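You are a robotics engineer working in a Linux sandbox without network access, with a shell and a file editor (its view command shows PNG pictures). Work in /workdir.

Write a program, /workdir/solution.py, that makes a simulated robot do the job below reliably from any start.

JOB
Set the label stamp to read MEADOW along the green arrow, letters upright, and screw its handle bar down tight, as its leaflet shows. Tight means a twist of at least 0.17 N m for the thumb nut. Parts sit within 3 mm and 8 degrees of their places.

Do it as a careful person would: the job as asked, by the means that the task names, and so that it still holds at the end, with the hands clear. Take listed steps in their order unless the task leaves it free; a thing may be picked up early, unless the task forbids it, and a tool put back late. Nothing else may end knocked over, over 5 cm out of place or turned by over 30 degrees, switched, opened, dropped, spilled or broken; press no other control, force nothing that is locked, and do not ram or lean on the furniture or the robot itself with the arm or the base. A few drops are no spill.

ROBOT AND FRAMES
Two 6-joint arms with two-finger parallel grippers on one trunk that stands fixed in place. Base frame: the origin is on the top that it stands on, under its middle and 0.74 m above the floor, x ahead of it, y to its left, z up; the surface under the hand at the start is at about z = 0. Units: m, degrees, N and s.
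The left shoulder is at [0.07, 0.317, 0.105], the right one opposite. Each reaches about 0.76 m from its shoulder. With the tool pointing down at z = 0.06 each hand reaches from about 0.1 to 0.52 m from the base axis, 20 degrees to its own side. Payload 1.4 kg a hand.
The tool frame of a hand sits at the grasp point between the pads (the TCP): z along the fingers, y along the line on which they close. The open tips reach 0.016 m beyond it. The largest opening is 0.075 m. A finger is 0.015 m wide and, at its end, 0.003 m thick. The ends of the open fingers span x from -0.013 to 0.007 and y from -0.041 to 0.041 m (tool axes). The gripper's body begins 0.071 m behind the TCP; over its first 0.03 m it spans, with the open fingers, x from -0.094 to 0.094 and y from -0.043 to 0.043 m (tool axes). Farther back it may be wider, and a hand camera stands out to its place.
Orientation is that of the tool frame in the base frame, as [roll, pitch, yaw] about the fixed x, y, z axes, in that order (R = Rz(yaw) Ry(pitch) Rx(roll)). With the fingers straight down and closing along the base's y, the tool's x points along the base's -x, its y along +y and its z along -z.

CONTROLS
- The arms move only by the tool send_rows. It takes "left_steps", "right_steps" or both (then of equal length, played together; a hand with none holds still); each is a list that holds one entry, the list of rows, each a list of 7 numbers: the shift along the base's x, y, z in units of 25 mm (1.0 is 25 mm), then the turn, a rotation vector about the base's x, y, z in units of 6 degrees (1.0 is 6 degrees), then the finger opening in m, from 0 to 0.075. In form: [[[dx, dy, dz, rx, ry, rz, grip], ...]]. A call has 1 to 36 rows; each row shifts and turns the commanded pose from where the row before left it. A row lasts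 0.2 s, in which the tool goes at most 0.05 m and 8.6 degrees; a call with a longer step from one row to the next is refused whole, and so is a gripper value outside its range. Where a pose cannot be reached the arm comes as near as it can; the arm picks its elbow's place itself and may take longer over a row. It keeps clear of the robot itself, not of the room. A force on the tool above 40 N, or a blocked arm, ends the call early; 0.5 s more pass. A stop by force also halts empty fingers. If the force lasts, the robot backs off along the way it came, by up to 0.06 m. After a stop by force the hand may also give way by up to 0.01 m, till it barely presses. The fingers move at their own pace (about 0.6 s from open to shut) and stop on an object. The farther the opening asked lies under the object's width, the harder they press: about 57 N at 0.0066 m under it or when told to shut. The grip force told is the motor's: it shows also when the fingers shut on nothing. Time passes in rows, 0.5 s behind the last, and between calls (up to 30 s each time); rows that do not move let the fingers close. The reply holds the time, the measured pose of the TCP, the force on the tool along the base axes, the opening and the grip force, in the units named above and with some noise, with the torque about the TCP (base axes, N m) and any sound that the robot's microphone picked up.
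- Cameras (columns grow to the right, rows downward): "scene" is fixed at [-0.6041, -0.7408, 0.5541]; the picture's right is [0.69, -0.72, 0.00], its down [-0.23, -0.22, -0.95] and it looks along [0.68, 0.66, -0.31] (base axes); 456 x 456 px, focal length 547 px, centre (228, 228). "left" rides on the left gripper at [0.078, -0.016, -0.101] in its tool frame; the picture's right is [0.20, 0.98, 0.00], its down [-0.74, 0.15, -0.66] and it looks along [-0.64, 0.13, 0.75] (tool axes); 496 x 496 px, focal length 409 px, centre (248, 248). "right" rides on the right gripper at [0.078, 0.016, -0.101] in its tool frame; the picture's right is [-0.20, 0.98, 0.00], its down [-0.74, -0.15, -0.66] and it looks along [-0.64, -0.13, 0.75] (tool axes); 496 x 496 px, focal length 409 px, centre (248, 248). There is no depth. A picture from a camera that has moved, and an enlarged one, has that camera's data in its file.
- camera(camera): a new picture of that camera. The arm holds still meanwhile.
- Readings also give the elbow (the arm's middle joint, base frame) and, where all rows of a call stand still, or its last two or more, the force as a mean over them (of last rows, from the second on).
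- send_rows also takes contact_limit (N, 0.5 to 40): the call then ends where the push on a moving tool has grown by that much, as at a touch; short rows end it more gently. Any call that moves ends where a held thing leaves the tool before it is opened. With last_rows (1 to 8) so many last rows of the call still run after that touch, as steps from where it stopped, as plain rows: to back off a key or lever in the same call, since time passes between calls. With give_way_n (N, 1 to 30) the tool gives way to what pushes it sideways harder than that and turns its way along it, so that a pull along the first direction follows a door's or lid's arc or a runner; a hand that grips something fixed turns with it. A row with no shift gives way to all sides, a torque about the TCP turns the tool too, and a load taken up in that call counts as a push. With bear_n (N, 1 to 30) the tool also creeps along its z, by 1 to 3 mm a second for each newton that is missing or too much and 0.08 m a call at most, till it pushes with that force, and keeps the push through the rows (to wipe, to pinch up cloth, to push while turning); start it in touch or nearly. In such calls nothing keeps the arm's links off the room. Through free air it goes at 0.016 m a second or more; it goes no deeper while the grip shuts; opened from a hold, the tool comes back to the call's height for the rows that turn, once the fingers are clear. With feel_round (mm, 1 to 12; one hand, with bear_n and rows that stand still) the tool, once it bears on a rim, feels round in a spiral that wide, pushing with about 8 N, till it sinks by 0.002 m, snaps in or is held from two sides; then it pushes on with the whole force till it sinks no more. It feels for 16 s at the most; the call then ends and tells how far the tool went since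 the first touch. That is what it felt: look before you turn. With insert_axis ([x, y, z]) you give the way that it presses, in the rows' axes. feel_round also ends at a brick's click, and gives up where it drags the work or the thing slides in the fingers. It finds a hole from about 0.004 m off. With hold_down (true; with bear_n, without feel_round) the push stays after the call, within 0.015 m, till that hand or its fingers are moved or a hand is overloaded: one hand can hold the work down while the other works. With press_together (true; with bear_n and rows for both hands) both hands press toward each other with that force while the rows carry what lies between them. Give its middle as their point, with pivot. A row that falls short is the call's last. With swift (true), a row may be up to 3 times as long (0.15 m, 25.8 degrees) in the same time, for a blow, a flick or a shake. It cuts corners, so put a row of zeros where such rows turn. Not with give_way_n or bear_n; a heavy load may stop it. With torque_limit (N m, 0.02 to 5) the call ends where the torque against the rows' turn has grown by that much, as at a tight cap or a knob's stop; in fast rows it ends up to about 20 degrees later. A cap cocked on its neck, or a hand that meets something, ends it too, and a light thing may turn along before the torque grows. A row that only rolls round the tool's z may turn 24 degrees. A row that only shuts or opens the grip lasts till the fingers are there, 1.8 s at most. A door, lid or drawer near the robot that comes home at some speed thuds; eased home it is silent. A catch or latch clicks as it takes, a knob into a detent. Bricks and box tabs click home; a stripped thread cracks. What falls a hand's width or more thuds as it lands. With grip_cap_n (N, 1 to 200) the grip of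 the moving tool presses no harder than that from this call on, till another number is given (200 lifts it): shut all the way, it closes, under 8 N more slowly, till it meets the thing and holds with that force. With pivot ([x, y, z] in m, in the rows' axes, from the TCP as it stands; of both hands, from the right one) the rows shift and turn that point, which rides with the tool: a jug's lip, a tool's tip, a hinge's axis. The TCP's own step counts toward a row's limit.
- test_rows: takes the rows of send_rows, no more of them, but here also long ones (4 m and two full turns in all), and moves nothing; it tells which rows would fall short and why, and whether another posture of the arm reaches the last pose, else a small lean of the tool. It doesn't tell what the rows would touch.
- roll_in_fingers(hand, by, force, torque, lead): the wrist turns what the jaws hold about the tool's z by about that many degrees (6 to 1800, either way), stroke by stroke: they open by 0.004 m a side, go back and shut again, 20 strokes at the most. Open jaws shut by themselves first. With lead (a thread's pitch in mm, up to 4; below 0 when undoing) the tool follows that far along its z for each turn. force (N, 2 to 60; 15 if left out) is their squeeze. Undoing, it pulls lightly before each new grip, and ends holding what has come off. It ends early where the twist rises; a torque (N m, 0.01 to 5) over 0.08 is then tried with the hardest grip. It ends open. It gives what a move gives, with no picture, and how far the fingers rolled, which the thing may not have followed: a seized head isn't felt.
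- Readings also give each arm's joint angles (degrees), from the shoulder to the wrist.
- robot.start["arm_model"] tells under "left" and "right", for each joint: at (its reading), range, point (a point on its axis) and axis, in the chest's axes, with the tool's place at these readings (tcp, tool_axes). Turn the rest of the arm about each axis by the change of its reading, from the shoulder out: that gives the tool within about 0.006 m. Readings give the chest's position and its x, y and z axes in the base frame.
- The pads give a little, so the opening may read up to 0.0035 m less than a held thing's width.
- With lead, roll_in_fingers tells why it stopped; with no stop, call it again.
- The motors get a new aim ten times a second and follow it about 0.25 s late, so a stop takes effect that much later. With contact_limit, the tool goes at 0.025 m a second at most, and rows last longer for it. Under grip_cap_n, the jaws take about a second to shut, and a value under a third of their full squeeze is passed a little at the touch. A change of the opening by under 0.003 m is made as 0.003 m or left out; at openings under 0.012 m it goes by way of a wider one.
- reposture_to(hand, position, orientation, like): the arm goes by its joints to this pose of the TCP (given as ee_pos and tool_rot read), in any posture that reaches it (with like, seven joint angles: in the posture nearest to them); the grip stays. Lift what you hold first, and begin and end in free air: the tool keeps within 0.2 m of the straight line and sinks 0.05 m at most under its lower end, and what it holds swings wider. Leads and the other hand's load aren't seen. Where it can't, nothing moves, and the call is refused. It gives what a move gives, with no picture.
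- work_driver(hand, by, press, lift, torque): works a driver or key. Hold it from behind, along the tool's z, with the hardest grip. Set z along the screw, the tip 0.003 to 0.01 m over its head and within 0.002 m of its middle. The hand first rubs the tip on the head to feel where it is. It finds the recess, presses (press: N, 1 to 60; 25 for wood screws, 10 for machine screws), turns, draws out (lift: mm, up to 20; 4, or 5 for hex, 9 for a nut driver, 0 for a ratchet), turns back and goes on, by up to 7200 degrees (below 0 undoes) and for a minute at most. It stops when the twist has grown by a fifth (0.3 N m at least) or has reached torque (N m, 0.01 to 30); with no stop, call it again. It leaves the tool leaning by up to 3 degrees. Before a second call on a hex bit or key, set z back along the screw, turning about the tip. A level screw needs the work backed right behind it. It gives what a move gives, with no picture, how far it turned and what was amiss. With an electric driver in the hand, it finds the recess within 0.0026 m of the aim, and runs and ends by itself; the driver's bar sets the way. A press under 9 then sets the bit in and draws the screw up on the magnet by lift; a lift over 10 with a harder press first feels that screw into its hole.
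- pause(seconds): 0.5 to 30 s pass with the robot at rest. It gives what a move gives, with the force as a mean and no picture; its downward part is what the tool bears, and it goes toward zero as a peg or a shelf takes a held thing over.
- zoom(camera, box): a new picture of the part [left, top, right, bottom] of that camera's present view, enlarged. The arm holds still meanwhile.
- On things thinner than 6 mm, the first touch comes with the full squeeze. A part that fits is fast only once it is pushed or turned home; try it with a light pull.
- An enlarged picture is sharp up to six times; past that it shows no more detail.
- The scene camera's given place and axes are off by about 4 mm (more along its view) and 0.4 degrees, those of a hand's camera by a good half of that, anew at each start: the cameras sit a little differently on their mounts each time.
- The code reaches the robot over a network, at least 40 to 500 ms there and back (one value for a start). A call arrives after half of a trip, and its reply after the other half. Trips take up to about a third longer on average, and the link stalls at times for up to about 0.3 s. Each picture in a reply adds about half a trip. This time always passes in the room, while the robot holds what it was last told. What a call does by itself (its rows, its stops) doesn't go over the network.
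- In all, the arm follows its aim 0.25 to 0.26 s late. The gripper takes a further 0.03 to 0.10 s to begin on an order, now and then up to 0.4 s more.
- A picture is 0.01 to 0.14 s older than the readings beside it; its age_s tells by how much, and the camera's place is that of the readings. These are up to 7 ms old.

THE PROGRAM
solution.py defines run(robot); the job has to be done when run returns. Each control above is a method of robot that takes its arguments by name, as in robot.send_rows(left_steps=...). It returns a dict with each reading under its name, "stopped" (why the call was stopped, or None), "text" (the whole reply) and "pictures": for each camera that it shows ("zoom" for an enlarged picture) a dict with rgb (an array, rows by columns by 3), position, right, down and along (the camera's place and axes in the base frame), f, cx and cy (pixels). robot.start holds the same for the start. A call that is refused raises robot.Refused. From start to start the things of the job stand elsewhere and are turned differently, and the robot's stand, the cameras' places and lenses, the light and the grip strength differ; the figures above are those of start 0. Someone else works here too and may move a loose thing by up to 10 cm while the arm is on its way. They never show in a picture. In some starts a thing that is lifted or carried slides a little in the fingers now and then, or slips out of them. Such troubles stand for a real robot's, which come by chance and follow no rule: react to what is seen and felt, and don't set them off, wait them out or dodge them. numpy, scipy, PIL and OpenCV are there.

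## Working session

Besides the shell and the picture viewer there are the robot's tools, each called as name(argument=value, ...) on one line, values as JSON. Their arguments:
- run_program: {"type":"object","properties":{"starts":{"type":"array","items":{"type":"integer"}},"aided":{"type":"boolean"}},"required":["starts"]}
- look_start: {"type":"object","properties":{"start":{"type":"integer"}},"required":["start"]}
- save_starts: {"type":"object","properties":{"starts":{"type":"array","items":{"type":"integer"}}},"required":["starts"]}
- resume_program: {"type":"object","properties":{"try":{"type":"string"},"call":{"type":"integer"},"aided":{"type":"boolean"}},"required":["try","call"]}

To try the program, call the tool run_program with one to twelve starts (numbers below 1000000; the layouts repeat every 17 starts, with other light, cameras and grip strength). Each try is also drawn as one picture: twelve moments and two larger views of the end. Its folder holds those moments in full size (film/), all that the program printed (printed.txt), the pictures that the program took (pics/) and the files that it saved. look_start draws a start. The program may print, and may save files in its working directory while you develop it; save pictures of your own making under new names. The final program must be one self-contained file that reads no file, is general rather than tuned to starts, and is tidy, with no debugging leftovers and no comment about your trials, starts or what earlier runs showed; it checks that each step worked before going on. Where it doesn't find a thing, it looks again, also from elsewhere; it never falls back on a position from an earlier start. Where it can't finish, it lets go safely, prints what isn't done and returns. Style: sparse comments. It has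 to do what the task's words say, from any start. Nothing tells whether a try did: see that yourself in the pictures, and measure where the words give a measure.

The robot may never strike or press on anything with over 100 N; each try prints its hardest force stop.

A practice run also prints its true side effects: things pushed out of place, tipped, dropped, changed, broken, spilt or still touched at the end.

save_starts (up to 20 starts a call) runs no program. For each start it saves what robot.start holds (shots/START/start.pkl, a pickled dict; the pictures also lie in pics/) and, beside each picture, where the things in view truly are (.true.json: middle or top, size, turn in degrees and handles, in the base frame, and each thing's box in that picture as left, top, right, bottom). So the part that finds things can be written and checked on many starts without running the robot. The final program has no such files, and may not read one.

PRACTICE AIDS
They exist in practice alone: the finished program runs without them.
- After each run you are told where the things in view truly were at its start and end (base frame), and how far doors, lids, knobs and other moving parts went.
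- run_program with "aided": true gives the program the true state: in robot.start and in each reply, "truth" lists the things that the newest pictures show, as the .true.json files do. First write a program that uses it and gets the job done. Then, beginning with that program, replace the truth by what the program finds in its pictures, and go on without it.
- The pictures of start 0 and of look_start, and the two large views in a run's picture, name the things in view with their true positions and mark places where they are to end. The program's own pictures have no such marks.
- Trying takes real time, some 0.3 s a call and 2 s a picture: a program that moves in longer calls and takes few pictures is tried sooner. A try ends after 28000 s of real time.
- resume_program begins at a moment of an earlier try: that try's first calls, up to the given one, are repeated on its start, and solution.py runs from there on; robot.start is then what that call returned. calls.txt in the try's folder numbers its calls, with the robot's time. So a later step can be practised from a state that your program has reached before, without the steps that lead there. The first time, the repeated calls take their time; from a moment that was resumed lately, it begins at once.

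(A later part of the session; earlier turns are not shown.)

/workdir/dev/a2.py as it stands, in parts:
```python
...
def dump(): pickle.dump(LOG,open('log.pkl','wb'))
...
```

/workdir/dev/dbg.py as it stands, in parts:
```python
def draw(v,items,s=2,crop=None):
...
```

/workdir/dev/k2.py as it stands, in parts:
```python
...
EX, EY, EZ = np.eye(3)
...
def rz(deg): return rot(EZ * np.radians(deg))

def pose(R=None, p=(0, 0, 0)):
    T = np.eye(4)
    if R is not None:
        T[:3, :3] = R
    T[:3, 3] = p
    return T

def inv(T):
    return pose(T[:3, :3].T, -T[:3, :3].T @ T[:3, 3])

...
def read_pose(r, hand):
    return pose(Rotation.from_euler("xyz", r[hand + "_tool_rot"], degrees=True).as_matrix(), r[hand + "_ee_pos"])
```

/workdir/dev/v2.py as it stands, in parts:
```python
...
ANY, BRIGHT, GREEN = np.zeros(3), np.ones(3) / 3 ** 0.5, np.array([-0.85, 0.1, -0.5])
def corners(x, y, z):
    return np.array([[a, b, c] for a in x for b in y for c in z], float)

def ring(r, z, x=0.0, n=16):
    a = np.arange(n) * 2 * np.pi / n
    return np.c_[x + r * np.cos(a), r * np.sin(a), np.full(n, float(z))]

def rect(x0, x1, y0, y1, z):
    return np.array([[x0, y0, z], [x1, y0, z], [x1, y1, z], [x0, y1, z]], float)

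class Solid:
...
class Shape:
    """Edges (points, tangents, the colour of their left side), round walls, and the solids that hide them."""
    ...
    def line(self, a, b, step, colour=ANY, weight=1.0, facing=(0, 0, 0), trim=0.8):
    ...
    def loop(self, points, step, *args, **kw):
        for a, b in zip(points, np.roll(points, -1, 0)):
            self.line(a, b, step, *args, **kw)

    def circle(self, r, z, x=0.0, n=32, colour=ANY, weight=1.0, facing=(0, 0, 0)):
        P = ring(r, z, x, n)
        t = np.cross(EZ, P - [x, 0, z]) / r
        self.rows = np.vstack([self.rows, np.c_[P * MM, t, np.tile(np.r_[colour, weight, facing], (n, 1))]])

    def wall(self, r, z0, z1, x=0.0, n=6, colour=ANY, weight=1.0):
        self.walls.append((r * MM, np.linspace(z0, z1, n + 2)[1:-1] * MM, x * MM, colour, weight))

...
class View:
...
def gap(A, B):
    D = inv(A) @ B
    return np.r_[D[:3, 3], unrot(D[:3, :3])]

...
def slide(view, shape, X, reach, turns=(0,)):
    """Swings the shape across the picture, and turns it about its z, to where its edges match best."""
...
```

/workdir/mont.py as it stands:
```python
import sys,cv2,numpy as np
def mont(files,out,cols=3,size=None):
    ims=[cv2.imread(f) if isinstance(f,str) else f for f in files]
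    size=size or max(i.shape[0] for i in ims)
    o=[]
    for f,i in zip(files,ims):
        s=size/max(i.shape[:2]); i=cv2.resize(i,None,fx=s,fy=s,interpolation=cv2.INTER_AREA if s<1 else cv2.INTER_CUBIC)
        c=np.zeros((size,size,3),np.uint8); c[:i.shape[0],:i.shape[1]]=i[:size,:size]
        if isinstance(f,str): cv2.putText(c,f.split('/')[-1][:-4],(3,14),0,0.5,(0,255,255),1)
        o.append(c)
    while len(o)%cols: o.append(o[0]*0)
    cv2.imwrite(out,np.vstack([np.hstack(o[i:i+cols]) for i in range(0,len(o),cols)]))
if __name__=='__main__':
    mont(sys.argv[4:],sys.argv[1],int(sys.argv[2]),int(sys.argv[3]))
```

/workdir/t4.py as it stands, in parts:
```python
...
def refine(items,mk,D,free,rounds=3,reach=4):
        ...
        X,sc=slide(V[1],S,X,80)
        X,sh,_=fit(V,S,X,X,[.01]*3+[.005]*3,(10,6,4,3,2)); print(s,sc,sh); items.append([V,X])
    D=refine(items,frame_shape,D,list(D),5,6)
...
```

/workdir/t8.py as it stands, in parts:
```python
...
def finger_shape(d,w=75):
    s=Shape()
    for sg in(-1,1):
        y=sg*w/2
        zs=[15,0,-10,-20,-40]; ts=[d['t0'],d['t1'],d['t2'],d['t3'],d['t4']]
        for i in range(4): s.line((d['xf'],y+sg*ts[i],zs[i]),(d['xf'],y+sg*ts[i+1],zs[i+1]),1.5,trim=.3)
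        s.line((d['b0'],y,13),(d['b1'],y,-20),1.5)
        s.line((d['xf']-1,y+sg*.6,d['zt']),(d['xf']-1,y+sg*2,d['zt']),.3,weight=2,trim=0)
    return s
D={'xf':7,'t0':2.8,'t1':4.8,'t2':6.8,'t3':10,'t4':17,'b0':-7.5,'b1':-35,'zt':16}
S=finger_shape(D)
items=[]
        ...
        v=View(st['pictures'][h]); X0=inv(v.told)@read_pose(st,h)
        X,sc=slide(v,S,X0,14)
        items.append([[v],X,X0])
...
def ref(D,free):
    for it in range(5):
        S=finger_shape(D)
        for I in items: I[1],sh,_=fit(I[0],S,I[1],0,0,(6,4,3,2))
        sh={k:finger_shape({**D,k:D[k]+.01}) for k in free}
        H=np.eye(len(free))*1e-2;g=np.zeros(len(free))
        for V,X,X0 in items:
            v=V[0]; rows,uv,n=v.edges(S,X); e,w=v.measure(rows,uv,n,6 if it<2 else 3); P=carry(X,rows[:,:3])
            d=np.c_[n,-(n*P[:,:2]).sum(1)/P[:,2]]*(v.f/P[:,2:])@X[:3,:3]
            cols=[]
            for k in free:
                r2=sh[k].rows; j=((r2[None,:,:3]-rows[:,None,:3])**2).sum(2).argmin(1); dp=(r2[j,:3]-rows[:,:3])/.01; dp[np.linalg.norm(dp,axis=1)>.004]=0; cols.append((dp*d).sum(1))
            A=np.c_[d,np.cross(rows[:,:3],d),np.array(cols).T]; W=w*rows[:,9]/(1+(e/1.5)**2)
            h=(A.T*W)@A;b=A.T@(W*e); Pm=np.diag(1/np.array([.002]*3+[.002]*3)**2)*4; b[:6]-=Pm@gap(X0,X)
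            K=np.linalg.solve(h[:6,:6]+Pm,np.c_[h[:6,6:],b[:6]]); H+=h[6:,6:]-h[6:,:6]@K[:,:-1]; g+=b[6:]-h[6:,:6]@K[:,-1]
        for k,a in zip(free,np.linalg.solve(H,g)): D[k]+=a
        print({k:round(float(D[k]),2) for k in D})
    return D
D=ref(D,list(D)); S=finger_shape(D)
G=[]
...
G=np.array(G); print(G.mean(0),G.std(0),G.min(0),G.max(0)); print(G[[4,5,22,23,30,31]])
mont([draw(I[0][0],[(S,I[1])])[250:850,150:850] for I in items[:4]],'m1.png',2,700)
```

View /workdir/m1.png

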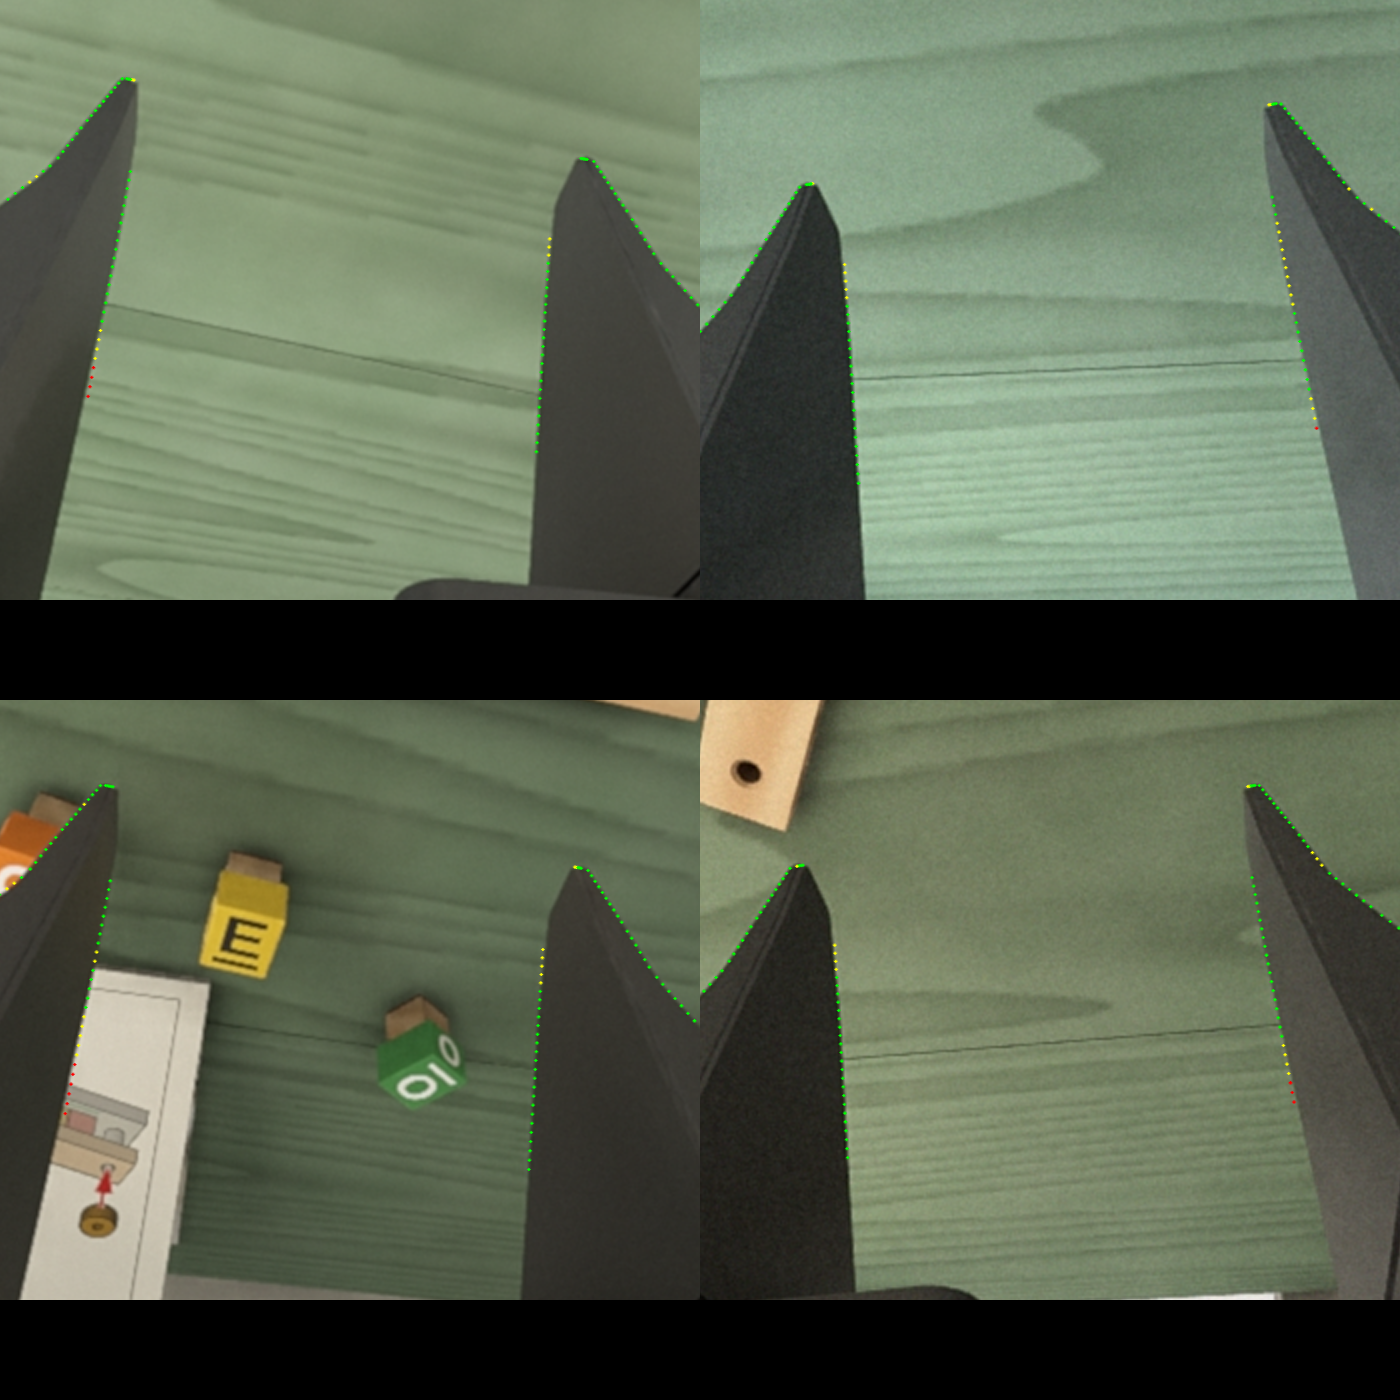

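```bash
cd /workdir; python3 - <<'E'
s=open('t8.py').read()
s=s.replace("s.line((d['b0'],y,13),(d['b1'],y,-20),1.5)","s.line((d['b0'],y+sg*d['i0'],13),(d['b1'],y+sg*d['i1'],-20),1.5); s.line((5,y+sg*d['i2'],d['zt']),(-3,y+sg*d['i2'],d['zt']),1.5)")
s=s.replace("D={'xf':7,'t0':2.8,'t1':4.8,'t2':6.8,'t3':10,'t4':17,'b0':-7.5,'b1':-35,'zt':16}","D={'xf':7.2,'t0':2.1,'t1':4.8,'t2':6.4,'t3':10.2,'t4':18.7,'b0':-8,'b1':-33,'zt':16,'i0':0,'i1':.3,'i2':0}")
s=s.replace("X,sc=slide(v,S,X0,14)","X,sc=slide(v,S,X0,20); X=pose(X0[:3,:3],X[:3,3])")
s=s.replace("(6,4,3,2))","(10,6,4,3,2))")
open('t8.py','w').write(s)
E
python3 t8.py | tail -9
cat > t9.py <<'E'
exec(open('t4.py').read().split("if __name__")[0])
from dev.geo import rectify,grid
def block_shape(d):
    s=Shape()
    a,b,t,m=d['a'],d['b'],d['t'],d['m']
    s.loop(rect(-a,a,-b,b,t),1.5,trim=1.5); s.loop(rect(-a,a,-b,b,m),1.5,trim=1.5)
    for x,y,_ in rect(-a,a,-b,b,0): s.line((x,y,m),(x,y,t),1.5,trim=1.5)
    h=d['s']
    for x,y,_ in rect(-h,h,-h,h,0): s.line((x,y,d['c']),(x,y,m),1.5)
    s.loop(rect(-h,h,-h,h,d['c']),1.5); s.loop(rect(-d['f'],d['f'],-d['f'],d['f'],0),1.5,weight=.5)
    s.solids=[Solid(corners((-a,a),(-b,b),(m,t))),Solid(np.r_[corners((-h,h),(-h,h),(d['c'],m)),rect(-d['f'],d['f'],-d['f'],d['f'],0)])]
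    return s
def nut_shape(d):
    s=Shape()
    s.circle(d['r'],d['t'],n=40); s.circle(d['r'],d['m'],n=40); s.circle(d['h'],d['t'],n=16,colour=-BRIGHT,facing=EZ); s.circle(d['hub'],0,n=30); s.wall(d['r'],d['m'],d['t']); s.wall(d['hub'],0,d['m'],n=3)
    s.solids=[Solid(np.r_[ring(d['r'],d['t'],n=32),ring(d['r'],d['m'],n=32)]),Solid(np.r_[ring(d['hub'],0,n=32),ring(d['hub'],d['m'],n=32)])]
    return s
DB={'a':10,'b':12,'t':34,'m':16,'s':8,'c':1.5,'f':6.5}; DN={'r':12,'t':14,'m':4,'h':3,'hub':8}
if __name__=='__main__':
  for name,mk,D,free in(('letter block',block_shape,DB,['a','b','m','s','c','f']),('thumb nut',nut_shape,DN,['r','m','h','hub','t'])):
    S=mk(D); items=[];tops={}
    for s in (5,2,16,12):
        L=pickle.load(open(f'runs/005_start{s}/log.pkl','rb'))
        F=[(t,View(c),c) for t,P,c in L if t['name']==name]
        for i,(t,v,c) in enumerate(F):
            if t['tilt']: continue
            X=inv(v.told)@pose(rz(t['yaw']),[*t['centre'][:2],0])
            X,sc=slide(v,S,X,66)
            X,sh,_=fit([v],S,X,X,[.005]*3+[.01]*3,(8,6,4,3,2))
            if sh>.55: items.append([[v],X,X,s,i,c])
    fit0=fit
    def fit(V,s,X,prior,sig,reaches):
        X0=[i[2] for i in items if i[0] is V][0]
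        return fit0(V,s,X,X0,[.003]*3+[.005]*3,reaches)
    D=refine(items,mk,D,free,4,5); fit=fit0
    S=mk(D)
    if name=='letter block':
        pickle.dump([(i[1],i[3],i[4],i[5]) for i in items],open('blk.pkl','wb')); ims=[draw(i[0][0],[(S,i[1])])[260:660,260:660] for i in items[5:17]]
    else: ims+=[draw(i[0][0],[(S,i[1])])[260:660,260:660] for i in items[:6]]
  mont(ims,'m1.png',6,260)
E
python3 t9.py
```

```text
{'xf': 5.68, 't0': 3.47, 't1': 6.15, 't2': 7.89, 't3': 11.96, 't4': 20.39, 'b0': -9.22, 'b1': -39.03, 'zt': 17.65, 'i0': 0.24, 'i1': 1.87, 'i2': 0.79}
{'xf': 5.66, 't0': 3.48, 't1': 6.16, 't2': 7.9, 't3': 11.98, 't4': 20.4, 'b0': -9.26, 'b1': -39.08, 'zt': 17.67, 'i0': 0.24, 'i1': 1.88, 'i2': 0.79}
[-0.01  0.09 -0.2  -0.01 -0.01  0.    0.99] [1.98 1.73 2.04 0.09 0.04 0.06 0.01] [-4.34 -4.27 -3.73 -0.18 -0.09 -0.11  0.97] [3.87 4.19 3.94 0.17 0.06 0.13 1.  ]
[[-0.43 -0.37 -0.05  0.13  0.03 -0.09  1.  ]
 [-2.03 -1.38  3.94  0.05  0.05 -0.05  0.99]
 [ 3.87  2.09 -3.3  -0.08 -0.03  0.05  0.99]
 [-1.29  0.46 -1.33 -0.04 -0.01 -0.    0.99]
 [ 0.17 -1.8   0.03  0.13 -0.   -0.08  0.99]
 [-0.83 -0.63 -0.5  -0.11 -0.02  0.03  0.99]]
{'a': 10.04, 'b': 12.05, 'm': 15.96, 's': 8.28, 'c': 1.43, 'f': 6.22}
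{'a': 10.01, 'b': 12.01, 'm': 15.92, 's': 8.28, 'c': 1.38, 'f': 5.88}
{'a': 9.94, 'b': 11.94, 'm': 16.01, 's': 8.23, 'c': 1.58, 'f': 5.03}
{'a': 9.88, 'b': 11.88, 'm': 15.94, 's': 8.16, 'c': 1.43, 'f': 5.14}
sd [0.04 0.05 0.08 0.04 0.14 0.34]
{'r': 12.1, 'm': 3.56, 'h': 3.21, 'hub': 8.04, 't': 13.5}
{'r': 12.15, 'm': 3.72, 'h': 3.22, 'hub': 7.84, 't': 13.62}
{'r': 12.17, 'm': 3.85, 'h': 3.23, 'hub': 7.67, 't': 13.74}
{'r': 12.14, 'm': 3.93, 'h': 3.23, 'hub': 7.57, 't': 13.86}
sd [0.1  0.13 0.04 0.16 0.16]
```

View /workdir/m1.png

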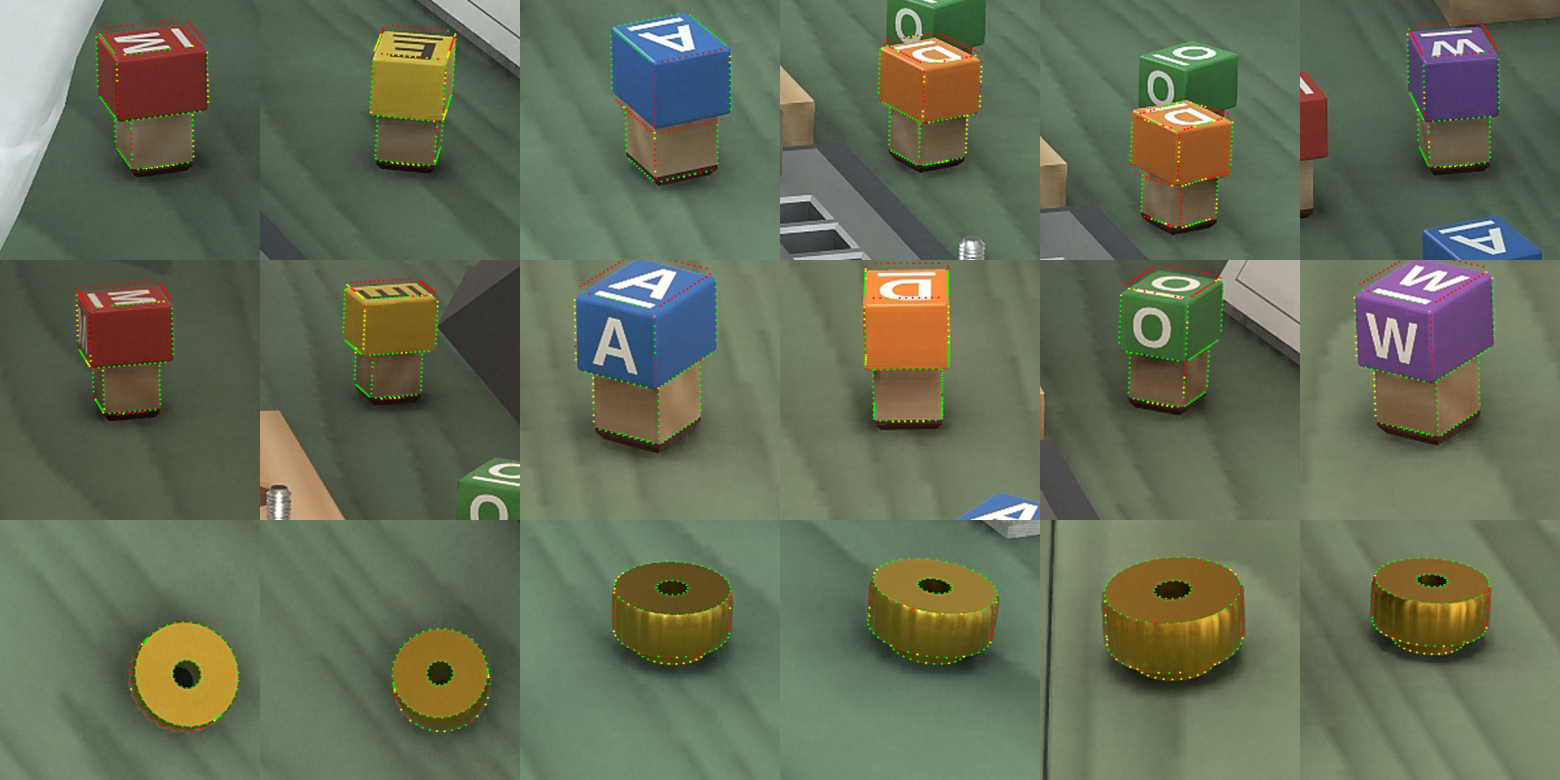

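```bash
cd /workdir; python3 - <<'E'
s=open('t8.py').read()
s=s.replace("D=ref(D,list(D))","D['i2']=0.0;D=ref(D,[k for k in D if k not in('zt','i2')])")
s=s[:s.index("mont([draw")]+'''
L=pickle.load(open('runs/007_start15/log.pkl','rb'))
for e in L:
    if e[0]=='pic':
        h=e[1]; v=View(e[3]['pictures'][h]); X0=inv(v.told)@read_pose(e[4],h); w=e[4][h+'_grip_width']*1000
        if w<25: continue
        S=finger_shape(D,w); X,sc=slide(v,S,X0,20); X=pose(X0[:3,:3],X[:3,3]); X,sh,_=fit0([v],S,X,X0,[.004]*3+[.002]*3,(10,6,4,3,2)); print(h,w,gap(X0,X)[:3]*1000,round(sh,2))
'''
open('t8.py','w').write(s)
s=open('t9.py').read()
s=s.replace("'m':16,'s':8,'c':1.5,'f':6.5","'m':17.5,'s':8,'c':2.5,'f':6.5").replace("['a','b','m','s','c','f']","['m','s','c','f']").replace("DN={'r':12,'t':14,'m':4,'h':3,'hub':8}","DN={'r':12,'t':14,'m':4,'h':3.2,'hub':7.5}").replace("['r','m','h','hub','t']","['m','h','hub','t']")
open('t9.py','w').write(s)
E
python3 t8.py | tail -n +6; python3 t9.py
```

```text
{'xf': 7.29, 't0': 2.15, 't1': 4.94, 't2': 6.51, 't3': 10.32, 't4': 18.81, 'b0': -5.7, 'b1': -35.45, 'zt': 16.0, 'i0': -0.58, 'i1': 0.91, 'i2': 0.0}
[-0.    0.1  -0.77 -0.01 -0.01  0.01  0.99] [1.93 1.61 1.98 0.09 0.04 0.06 0.01] [-4.26 -3.84 -4.22 -0.18 -0.09 -0.09  0.95] [3.79 3.74 3.25 0.16 0.05 0.12 1.  ]
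[[-0.39 -0.72 -0.67  0.1   0.04 -0.06  1.  ]
 [-1.97 -1.    3.25  0.05  0.04 -0.05  0.98]
 [ 3.79  1.71 -3.75 -0.09 -0.02  0.06  0.99]
 [-1.27  0.82 -1.9  -0.03 -0.01  0.01  0.99]
 [ 0.21 -2.11 -0.67  0.13 -0.01 -0.06  0.99]
 [-0.8  -0.25 -1.1  -0.09 -0.02  0.04  0.99]]
right 75.0 [-0.81 -0.34 -1.3 ] 0.99
right 60.0 [-0.62 -0.27 -1.54] 1.0
right 45.1 [-0.47 -0.23 -1.81] 1.0
right 29.9 [ 0.44  0.03 -3.26] 0.98
left 75.0 [-0.31 -1.79 -0.43] 0.96
left 60.0 [-0.04 -1.83 -0.67] 0.97
left 45.1 [ 0.07 -1.95 -0.77] 0.96
left 29.9 [ 0.87 -1.92 -2.42] 0.98
{'m': 17.56, 's': 8.17, 'c': 2.83, 'f': 6.65}
{'m': 17.57, 's': 8.19, 'c': 2.85, 'f': 6.79}
{'m': 17.56, 's': 8.2, 'c': 2.84, 'f': 6.85}
{'m': 17.61, 's': 8.19, 'c': 2.83, 'f': 6.95}
sd [0.04 0.02 0.05 0.1 ]
{'m': 3.8, 'h': 3.19, 'hub': 7.55, 't': 13.64}
{'m': 3.82, 'h': 3.18, 'hub': 7.54, 't': 13.63}
{'m': 3.8, 'h': 3.18, 'hub': 7.57, 't': 13.6}
{'m': 3.85, 'h': 3.2, 'hub': 7.56, 't': 13.77}
sd [0.15 0.03 0.18 0.15]
```

View /workdir/m1.png

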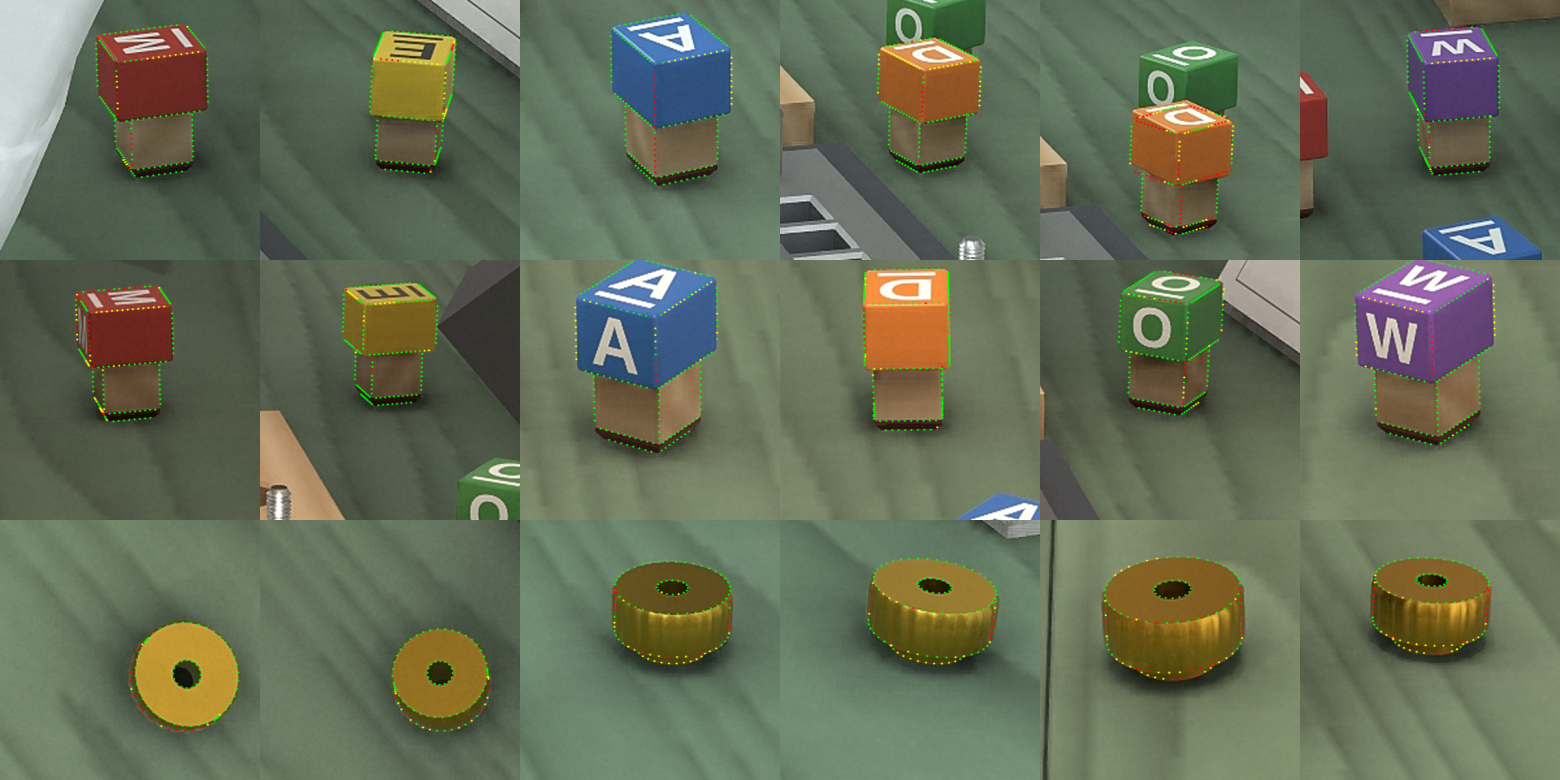

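```bash
cd /workdir && ls -la . dev && cat dev/k2.py
```

```text
.:
total 16168
drwxr-xr-x  7 agent agent     4096 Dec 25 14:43 .
drwxr-xr-x 22 root  root      4096 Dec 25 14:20 ..
-rw-r--r--  1 agent agent 13111710 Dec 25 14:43 blk.pkl
drwxr-xr-x  2 agent agent     4096 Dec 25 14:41 dev
-rw-r--r--  1 agent agent   404627 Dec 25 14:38 err2.pkl
-rw-r--r--  1 agent agent  1395260 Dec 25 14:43 m1.png
-rw-r--r--  1 agent agent  1016928 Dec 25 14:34 m2.png
-rw-r--r--  1 agent agent   269668 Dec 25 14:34 mean_left.png
-rw-r--r--  1 agent agent   257177 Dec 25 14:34 mean_right.png
-rw-r--r--  1 agent agent      760 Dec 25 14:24 mont.py
drwxr-xr-x  2 agent agent     4096 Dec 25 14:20 pics
drwxr-xr-x 12 agent agent     4096 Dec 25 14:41 runs
drwxr-xr-x 19 agent agent     4096 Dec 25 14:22 shots
-rw-r--r--  1 agent agent    15705 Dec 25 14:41 solution.py
drwxr-xr-x  3 agent agent     4096 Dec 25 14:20 start0
-rw-r--r--  1 agent agent     1388 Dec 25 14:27 t1.py
-rw-r--r--  1 agent agent      817 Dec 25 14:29 t2.py
-rw-r--r--  1 agent agent      833 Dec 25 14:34 t3.py
-rw-r--r--  1 agent agent     3512 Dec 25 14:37 t4.py
-rw-r--r--  1 agent agent     1537 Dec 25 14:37 t5.py
-rw-r--r--  1 agent agent     1888 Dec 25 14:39 t6.py
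-rw-r--r--  1 agent agent      634 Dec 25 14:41 t7.py
-rw-r--r--  1 agent agent     3077 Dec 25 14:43 t8.py
-rw-r--r--  1 agent agent     2253 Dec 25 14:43 t9.py
-rw-r--r--  1 agent agent      745 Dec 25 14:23 tab.py

dev:
total 60
drwxr-xr-x 2 agent agent 4096 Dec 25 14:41 .
drwxr-xr-x 7 agent agent 4096 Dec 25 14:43 ..
-rw-r--r-- 1 agent agent 1885 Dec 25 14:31 a2.py
-rw-r--r-- 1 agent agent 1742 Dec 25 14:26 base.py
-rw-r--r-- 1 agent agent  476 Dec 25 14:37 dbg.py
-rw-r--r-- 1 agent agent  902 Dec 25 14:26 e1.py
-rw-r--r-- 1 agent agent  889 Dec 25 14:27 e2.py
-rw-r--r-- 1 agent agent 1232 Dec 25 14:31 e3.py
-rw-r--r-- 1 agent agent 1065 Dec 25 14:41 e4.py
-rw-r--r-- 1 agent agent 1491 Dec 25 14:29 geo.py
-rw-r--r-- 1 agent agent 3832 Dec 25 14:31 k2.py
-rw-r--r-- 1 agent agent 1290 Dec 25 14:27 kin.py
-rw-r--r-- 1 agent agent 8923 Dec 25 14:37 v2.py
import numpy as np, pickle, time, os
import cv2
from scipy.spatial.transform import Rotation

DOWN = np.diag([-1.0, 1.0, -1.0])
EX, EY, EZ = np.eye(3)

def rot(w):
    return cv2.Rodrigues(np.asarray(w, float))[0]

def unrot(R):
    return Rotation.from_matrix(R).as_rotvec()

def rx(deg): return rot(EX * np.radians(deg))
def ry(deg): return rot(EY * np.radians(deg))
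def rz(deg): return rot(EZ * np.radians(deg))

def pose(R=None, p=(0, 0, 0)):
    T = np.eye(4)
    if R is not None:
        T[:3, :3] = R
    T[:3, 3] = p
    return T

def inv(T):
    return pose(T[:3, :3].T, -T[:3, :3].T @ T[:3, 3])

def carry(T, P):
    return np.asarray(P) @ T[:3, :3].T + T[:3, 3]

def wrap(deg):
    return (deg + 180) % 360 - 180

def ortho(M):
    u, _, v = np.linalg.svd(np.asarray(M, float))
    return u @ v

class Chain:
    """Kinematics of one arm. Angles: base, shoulder, elbow, wrist pitch, wrist yaw, roll; all 0 with the tool down."""
    USED = [0, 1, 3, 4, 5, 6]
    ZERO = np.array([0, 0, 90, 90, 90, 0.0])
    AXES = np.array([EZ, EY, EY, EY, EX, EZ])

    def __init__(self, start, hand):
        m = start["arm_model"][hand]
        chest = np.array(start["chest position"])
        at, span, point, axis = (np.array(m[k], float)[self.USED] for k in ("at", "range", "point", "axis"))
        T, points, axes = np.eye(4), [], []
        for a, p, d in zip(axis, point + chest, self.ZERO - at):
            points.append(carry(T, p))
            axes.append(T[:3, :3] @ a)
            R = rot(a / np.linalg.norm(a) * np.radians(d))
            T = T @ pose(R, p - R @ p)
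        self.sign = np.sign((np.array(axes) * self.AXES).sum(1))
        self.low, self.high = np.sort((span - self.ZERO[:, None]) * self.sign[:, None], axis=1).T
        self.points = np.array(points)
        self.points[:, 1] = self.points[0, 1]
        self.points[4:, 0], self.points[4:, 2] = points[5][0], points[4][2]
        self.tcp = carry(T, np.array(m["tcp"]) + chest)
        self.tcp[1] = self.points[0, 1]
        self.base = self.points[0] * [1, 1, 0]

    def links(self, q):
        T, out = np.eye(4), []
        for a, p, d in zip(self.AXES, self.points, q):
            R = rot(a * np.radians(d))
            T = T @ pose(R, p - R @ p)
            out.append(T)
        return out

    def fk(self, q):
        return self.links(q)[-1] @ pose(DOWN, self.tcp)

    def jacobian(self, q):
        L = self.links(q)
        axes = np.array([T[:3, :3] @ a for T, a in zip(L, self.AXES)])
        points = np.array([carry(T, p) for T, p in zip(L, self.points)])
        return np.vstack([np.cross(axes, carry(L[-1], self.tcp) - points).T, axes.T])

    def ik(self, T):
        R = T[:3, :3] @ DOWN
        w = T[:3, 3] - R @ (self.tcp - self.points[4]) - self.base
        q0 = np.degrees(np.arctan2(w[1], w[0]))
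        pitch, q4, q5 = Rotation.from_matrix(rz(-q0) @ R).as_euler("YXZ", degrees=True)
        shoulder, elbow, wrist, centre = self.points[1:5]
        d = rz(-q0) @ w + self.base - ry(pitch) @ (centre - wrist) - shoulder
        upper, fore = elbow - shoulder, wrist - elbow
        a, b, c = (np.linalg.norm(v) for v in (upper, fore, d))
        if not abs(a - b) + 1e-3 < c < a + b - 1e-3:
            return None
        lean = lambda v: np.degrees(np.arctan2(v[0], v[2]))
        bend = 180 - np.degrees(np.arccos((a * a + b * b - c * c) / (2 * a * b)))
        q1 = lean(d) - np.degrees(np.arccos((a * a + c * c - b * b) / (2 * a * c))) - lean(upper)
        q2 = bend - (lean(fore) - lean(upper))
        return np.array([q0, q1, q2, pitch - q1 - q2, q4, q5])

    def margin(self, q):
        return -90.0 if q is None else min((q - self.low).min(), (self.high - q).min())

def read_pose(r, hand):
    return pose(Rotation.from_euler("xyz", r[hand + "_tool_rot"], degrees=True).as_matrix(), r[hand + "_ee_pos"])
```

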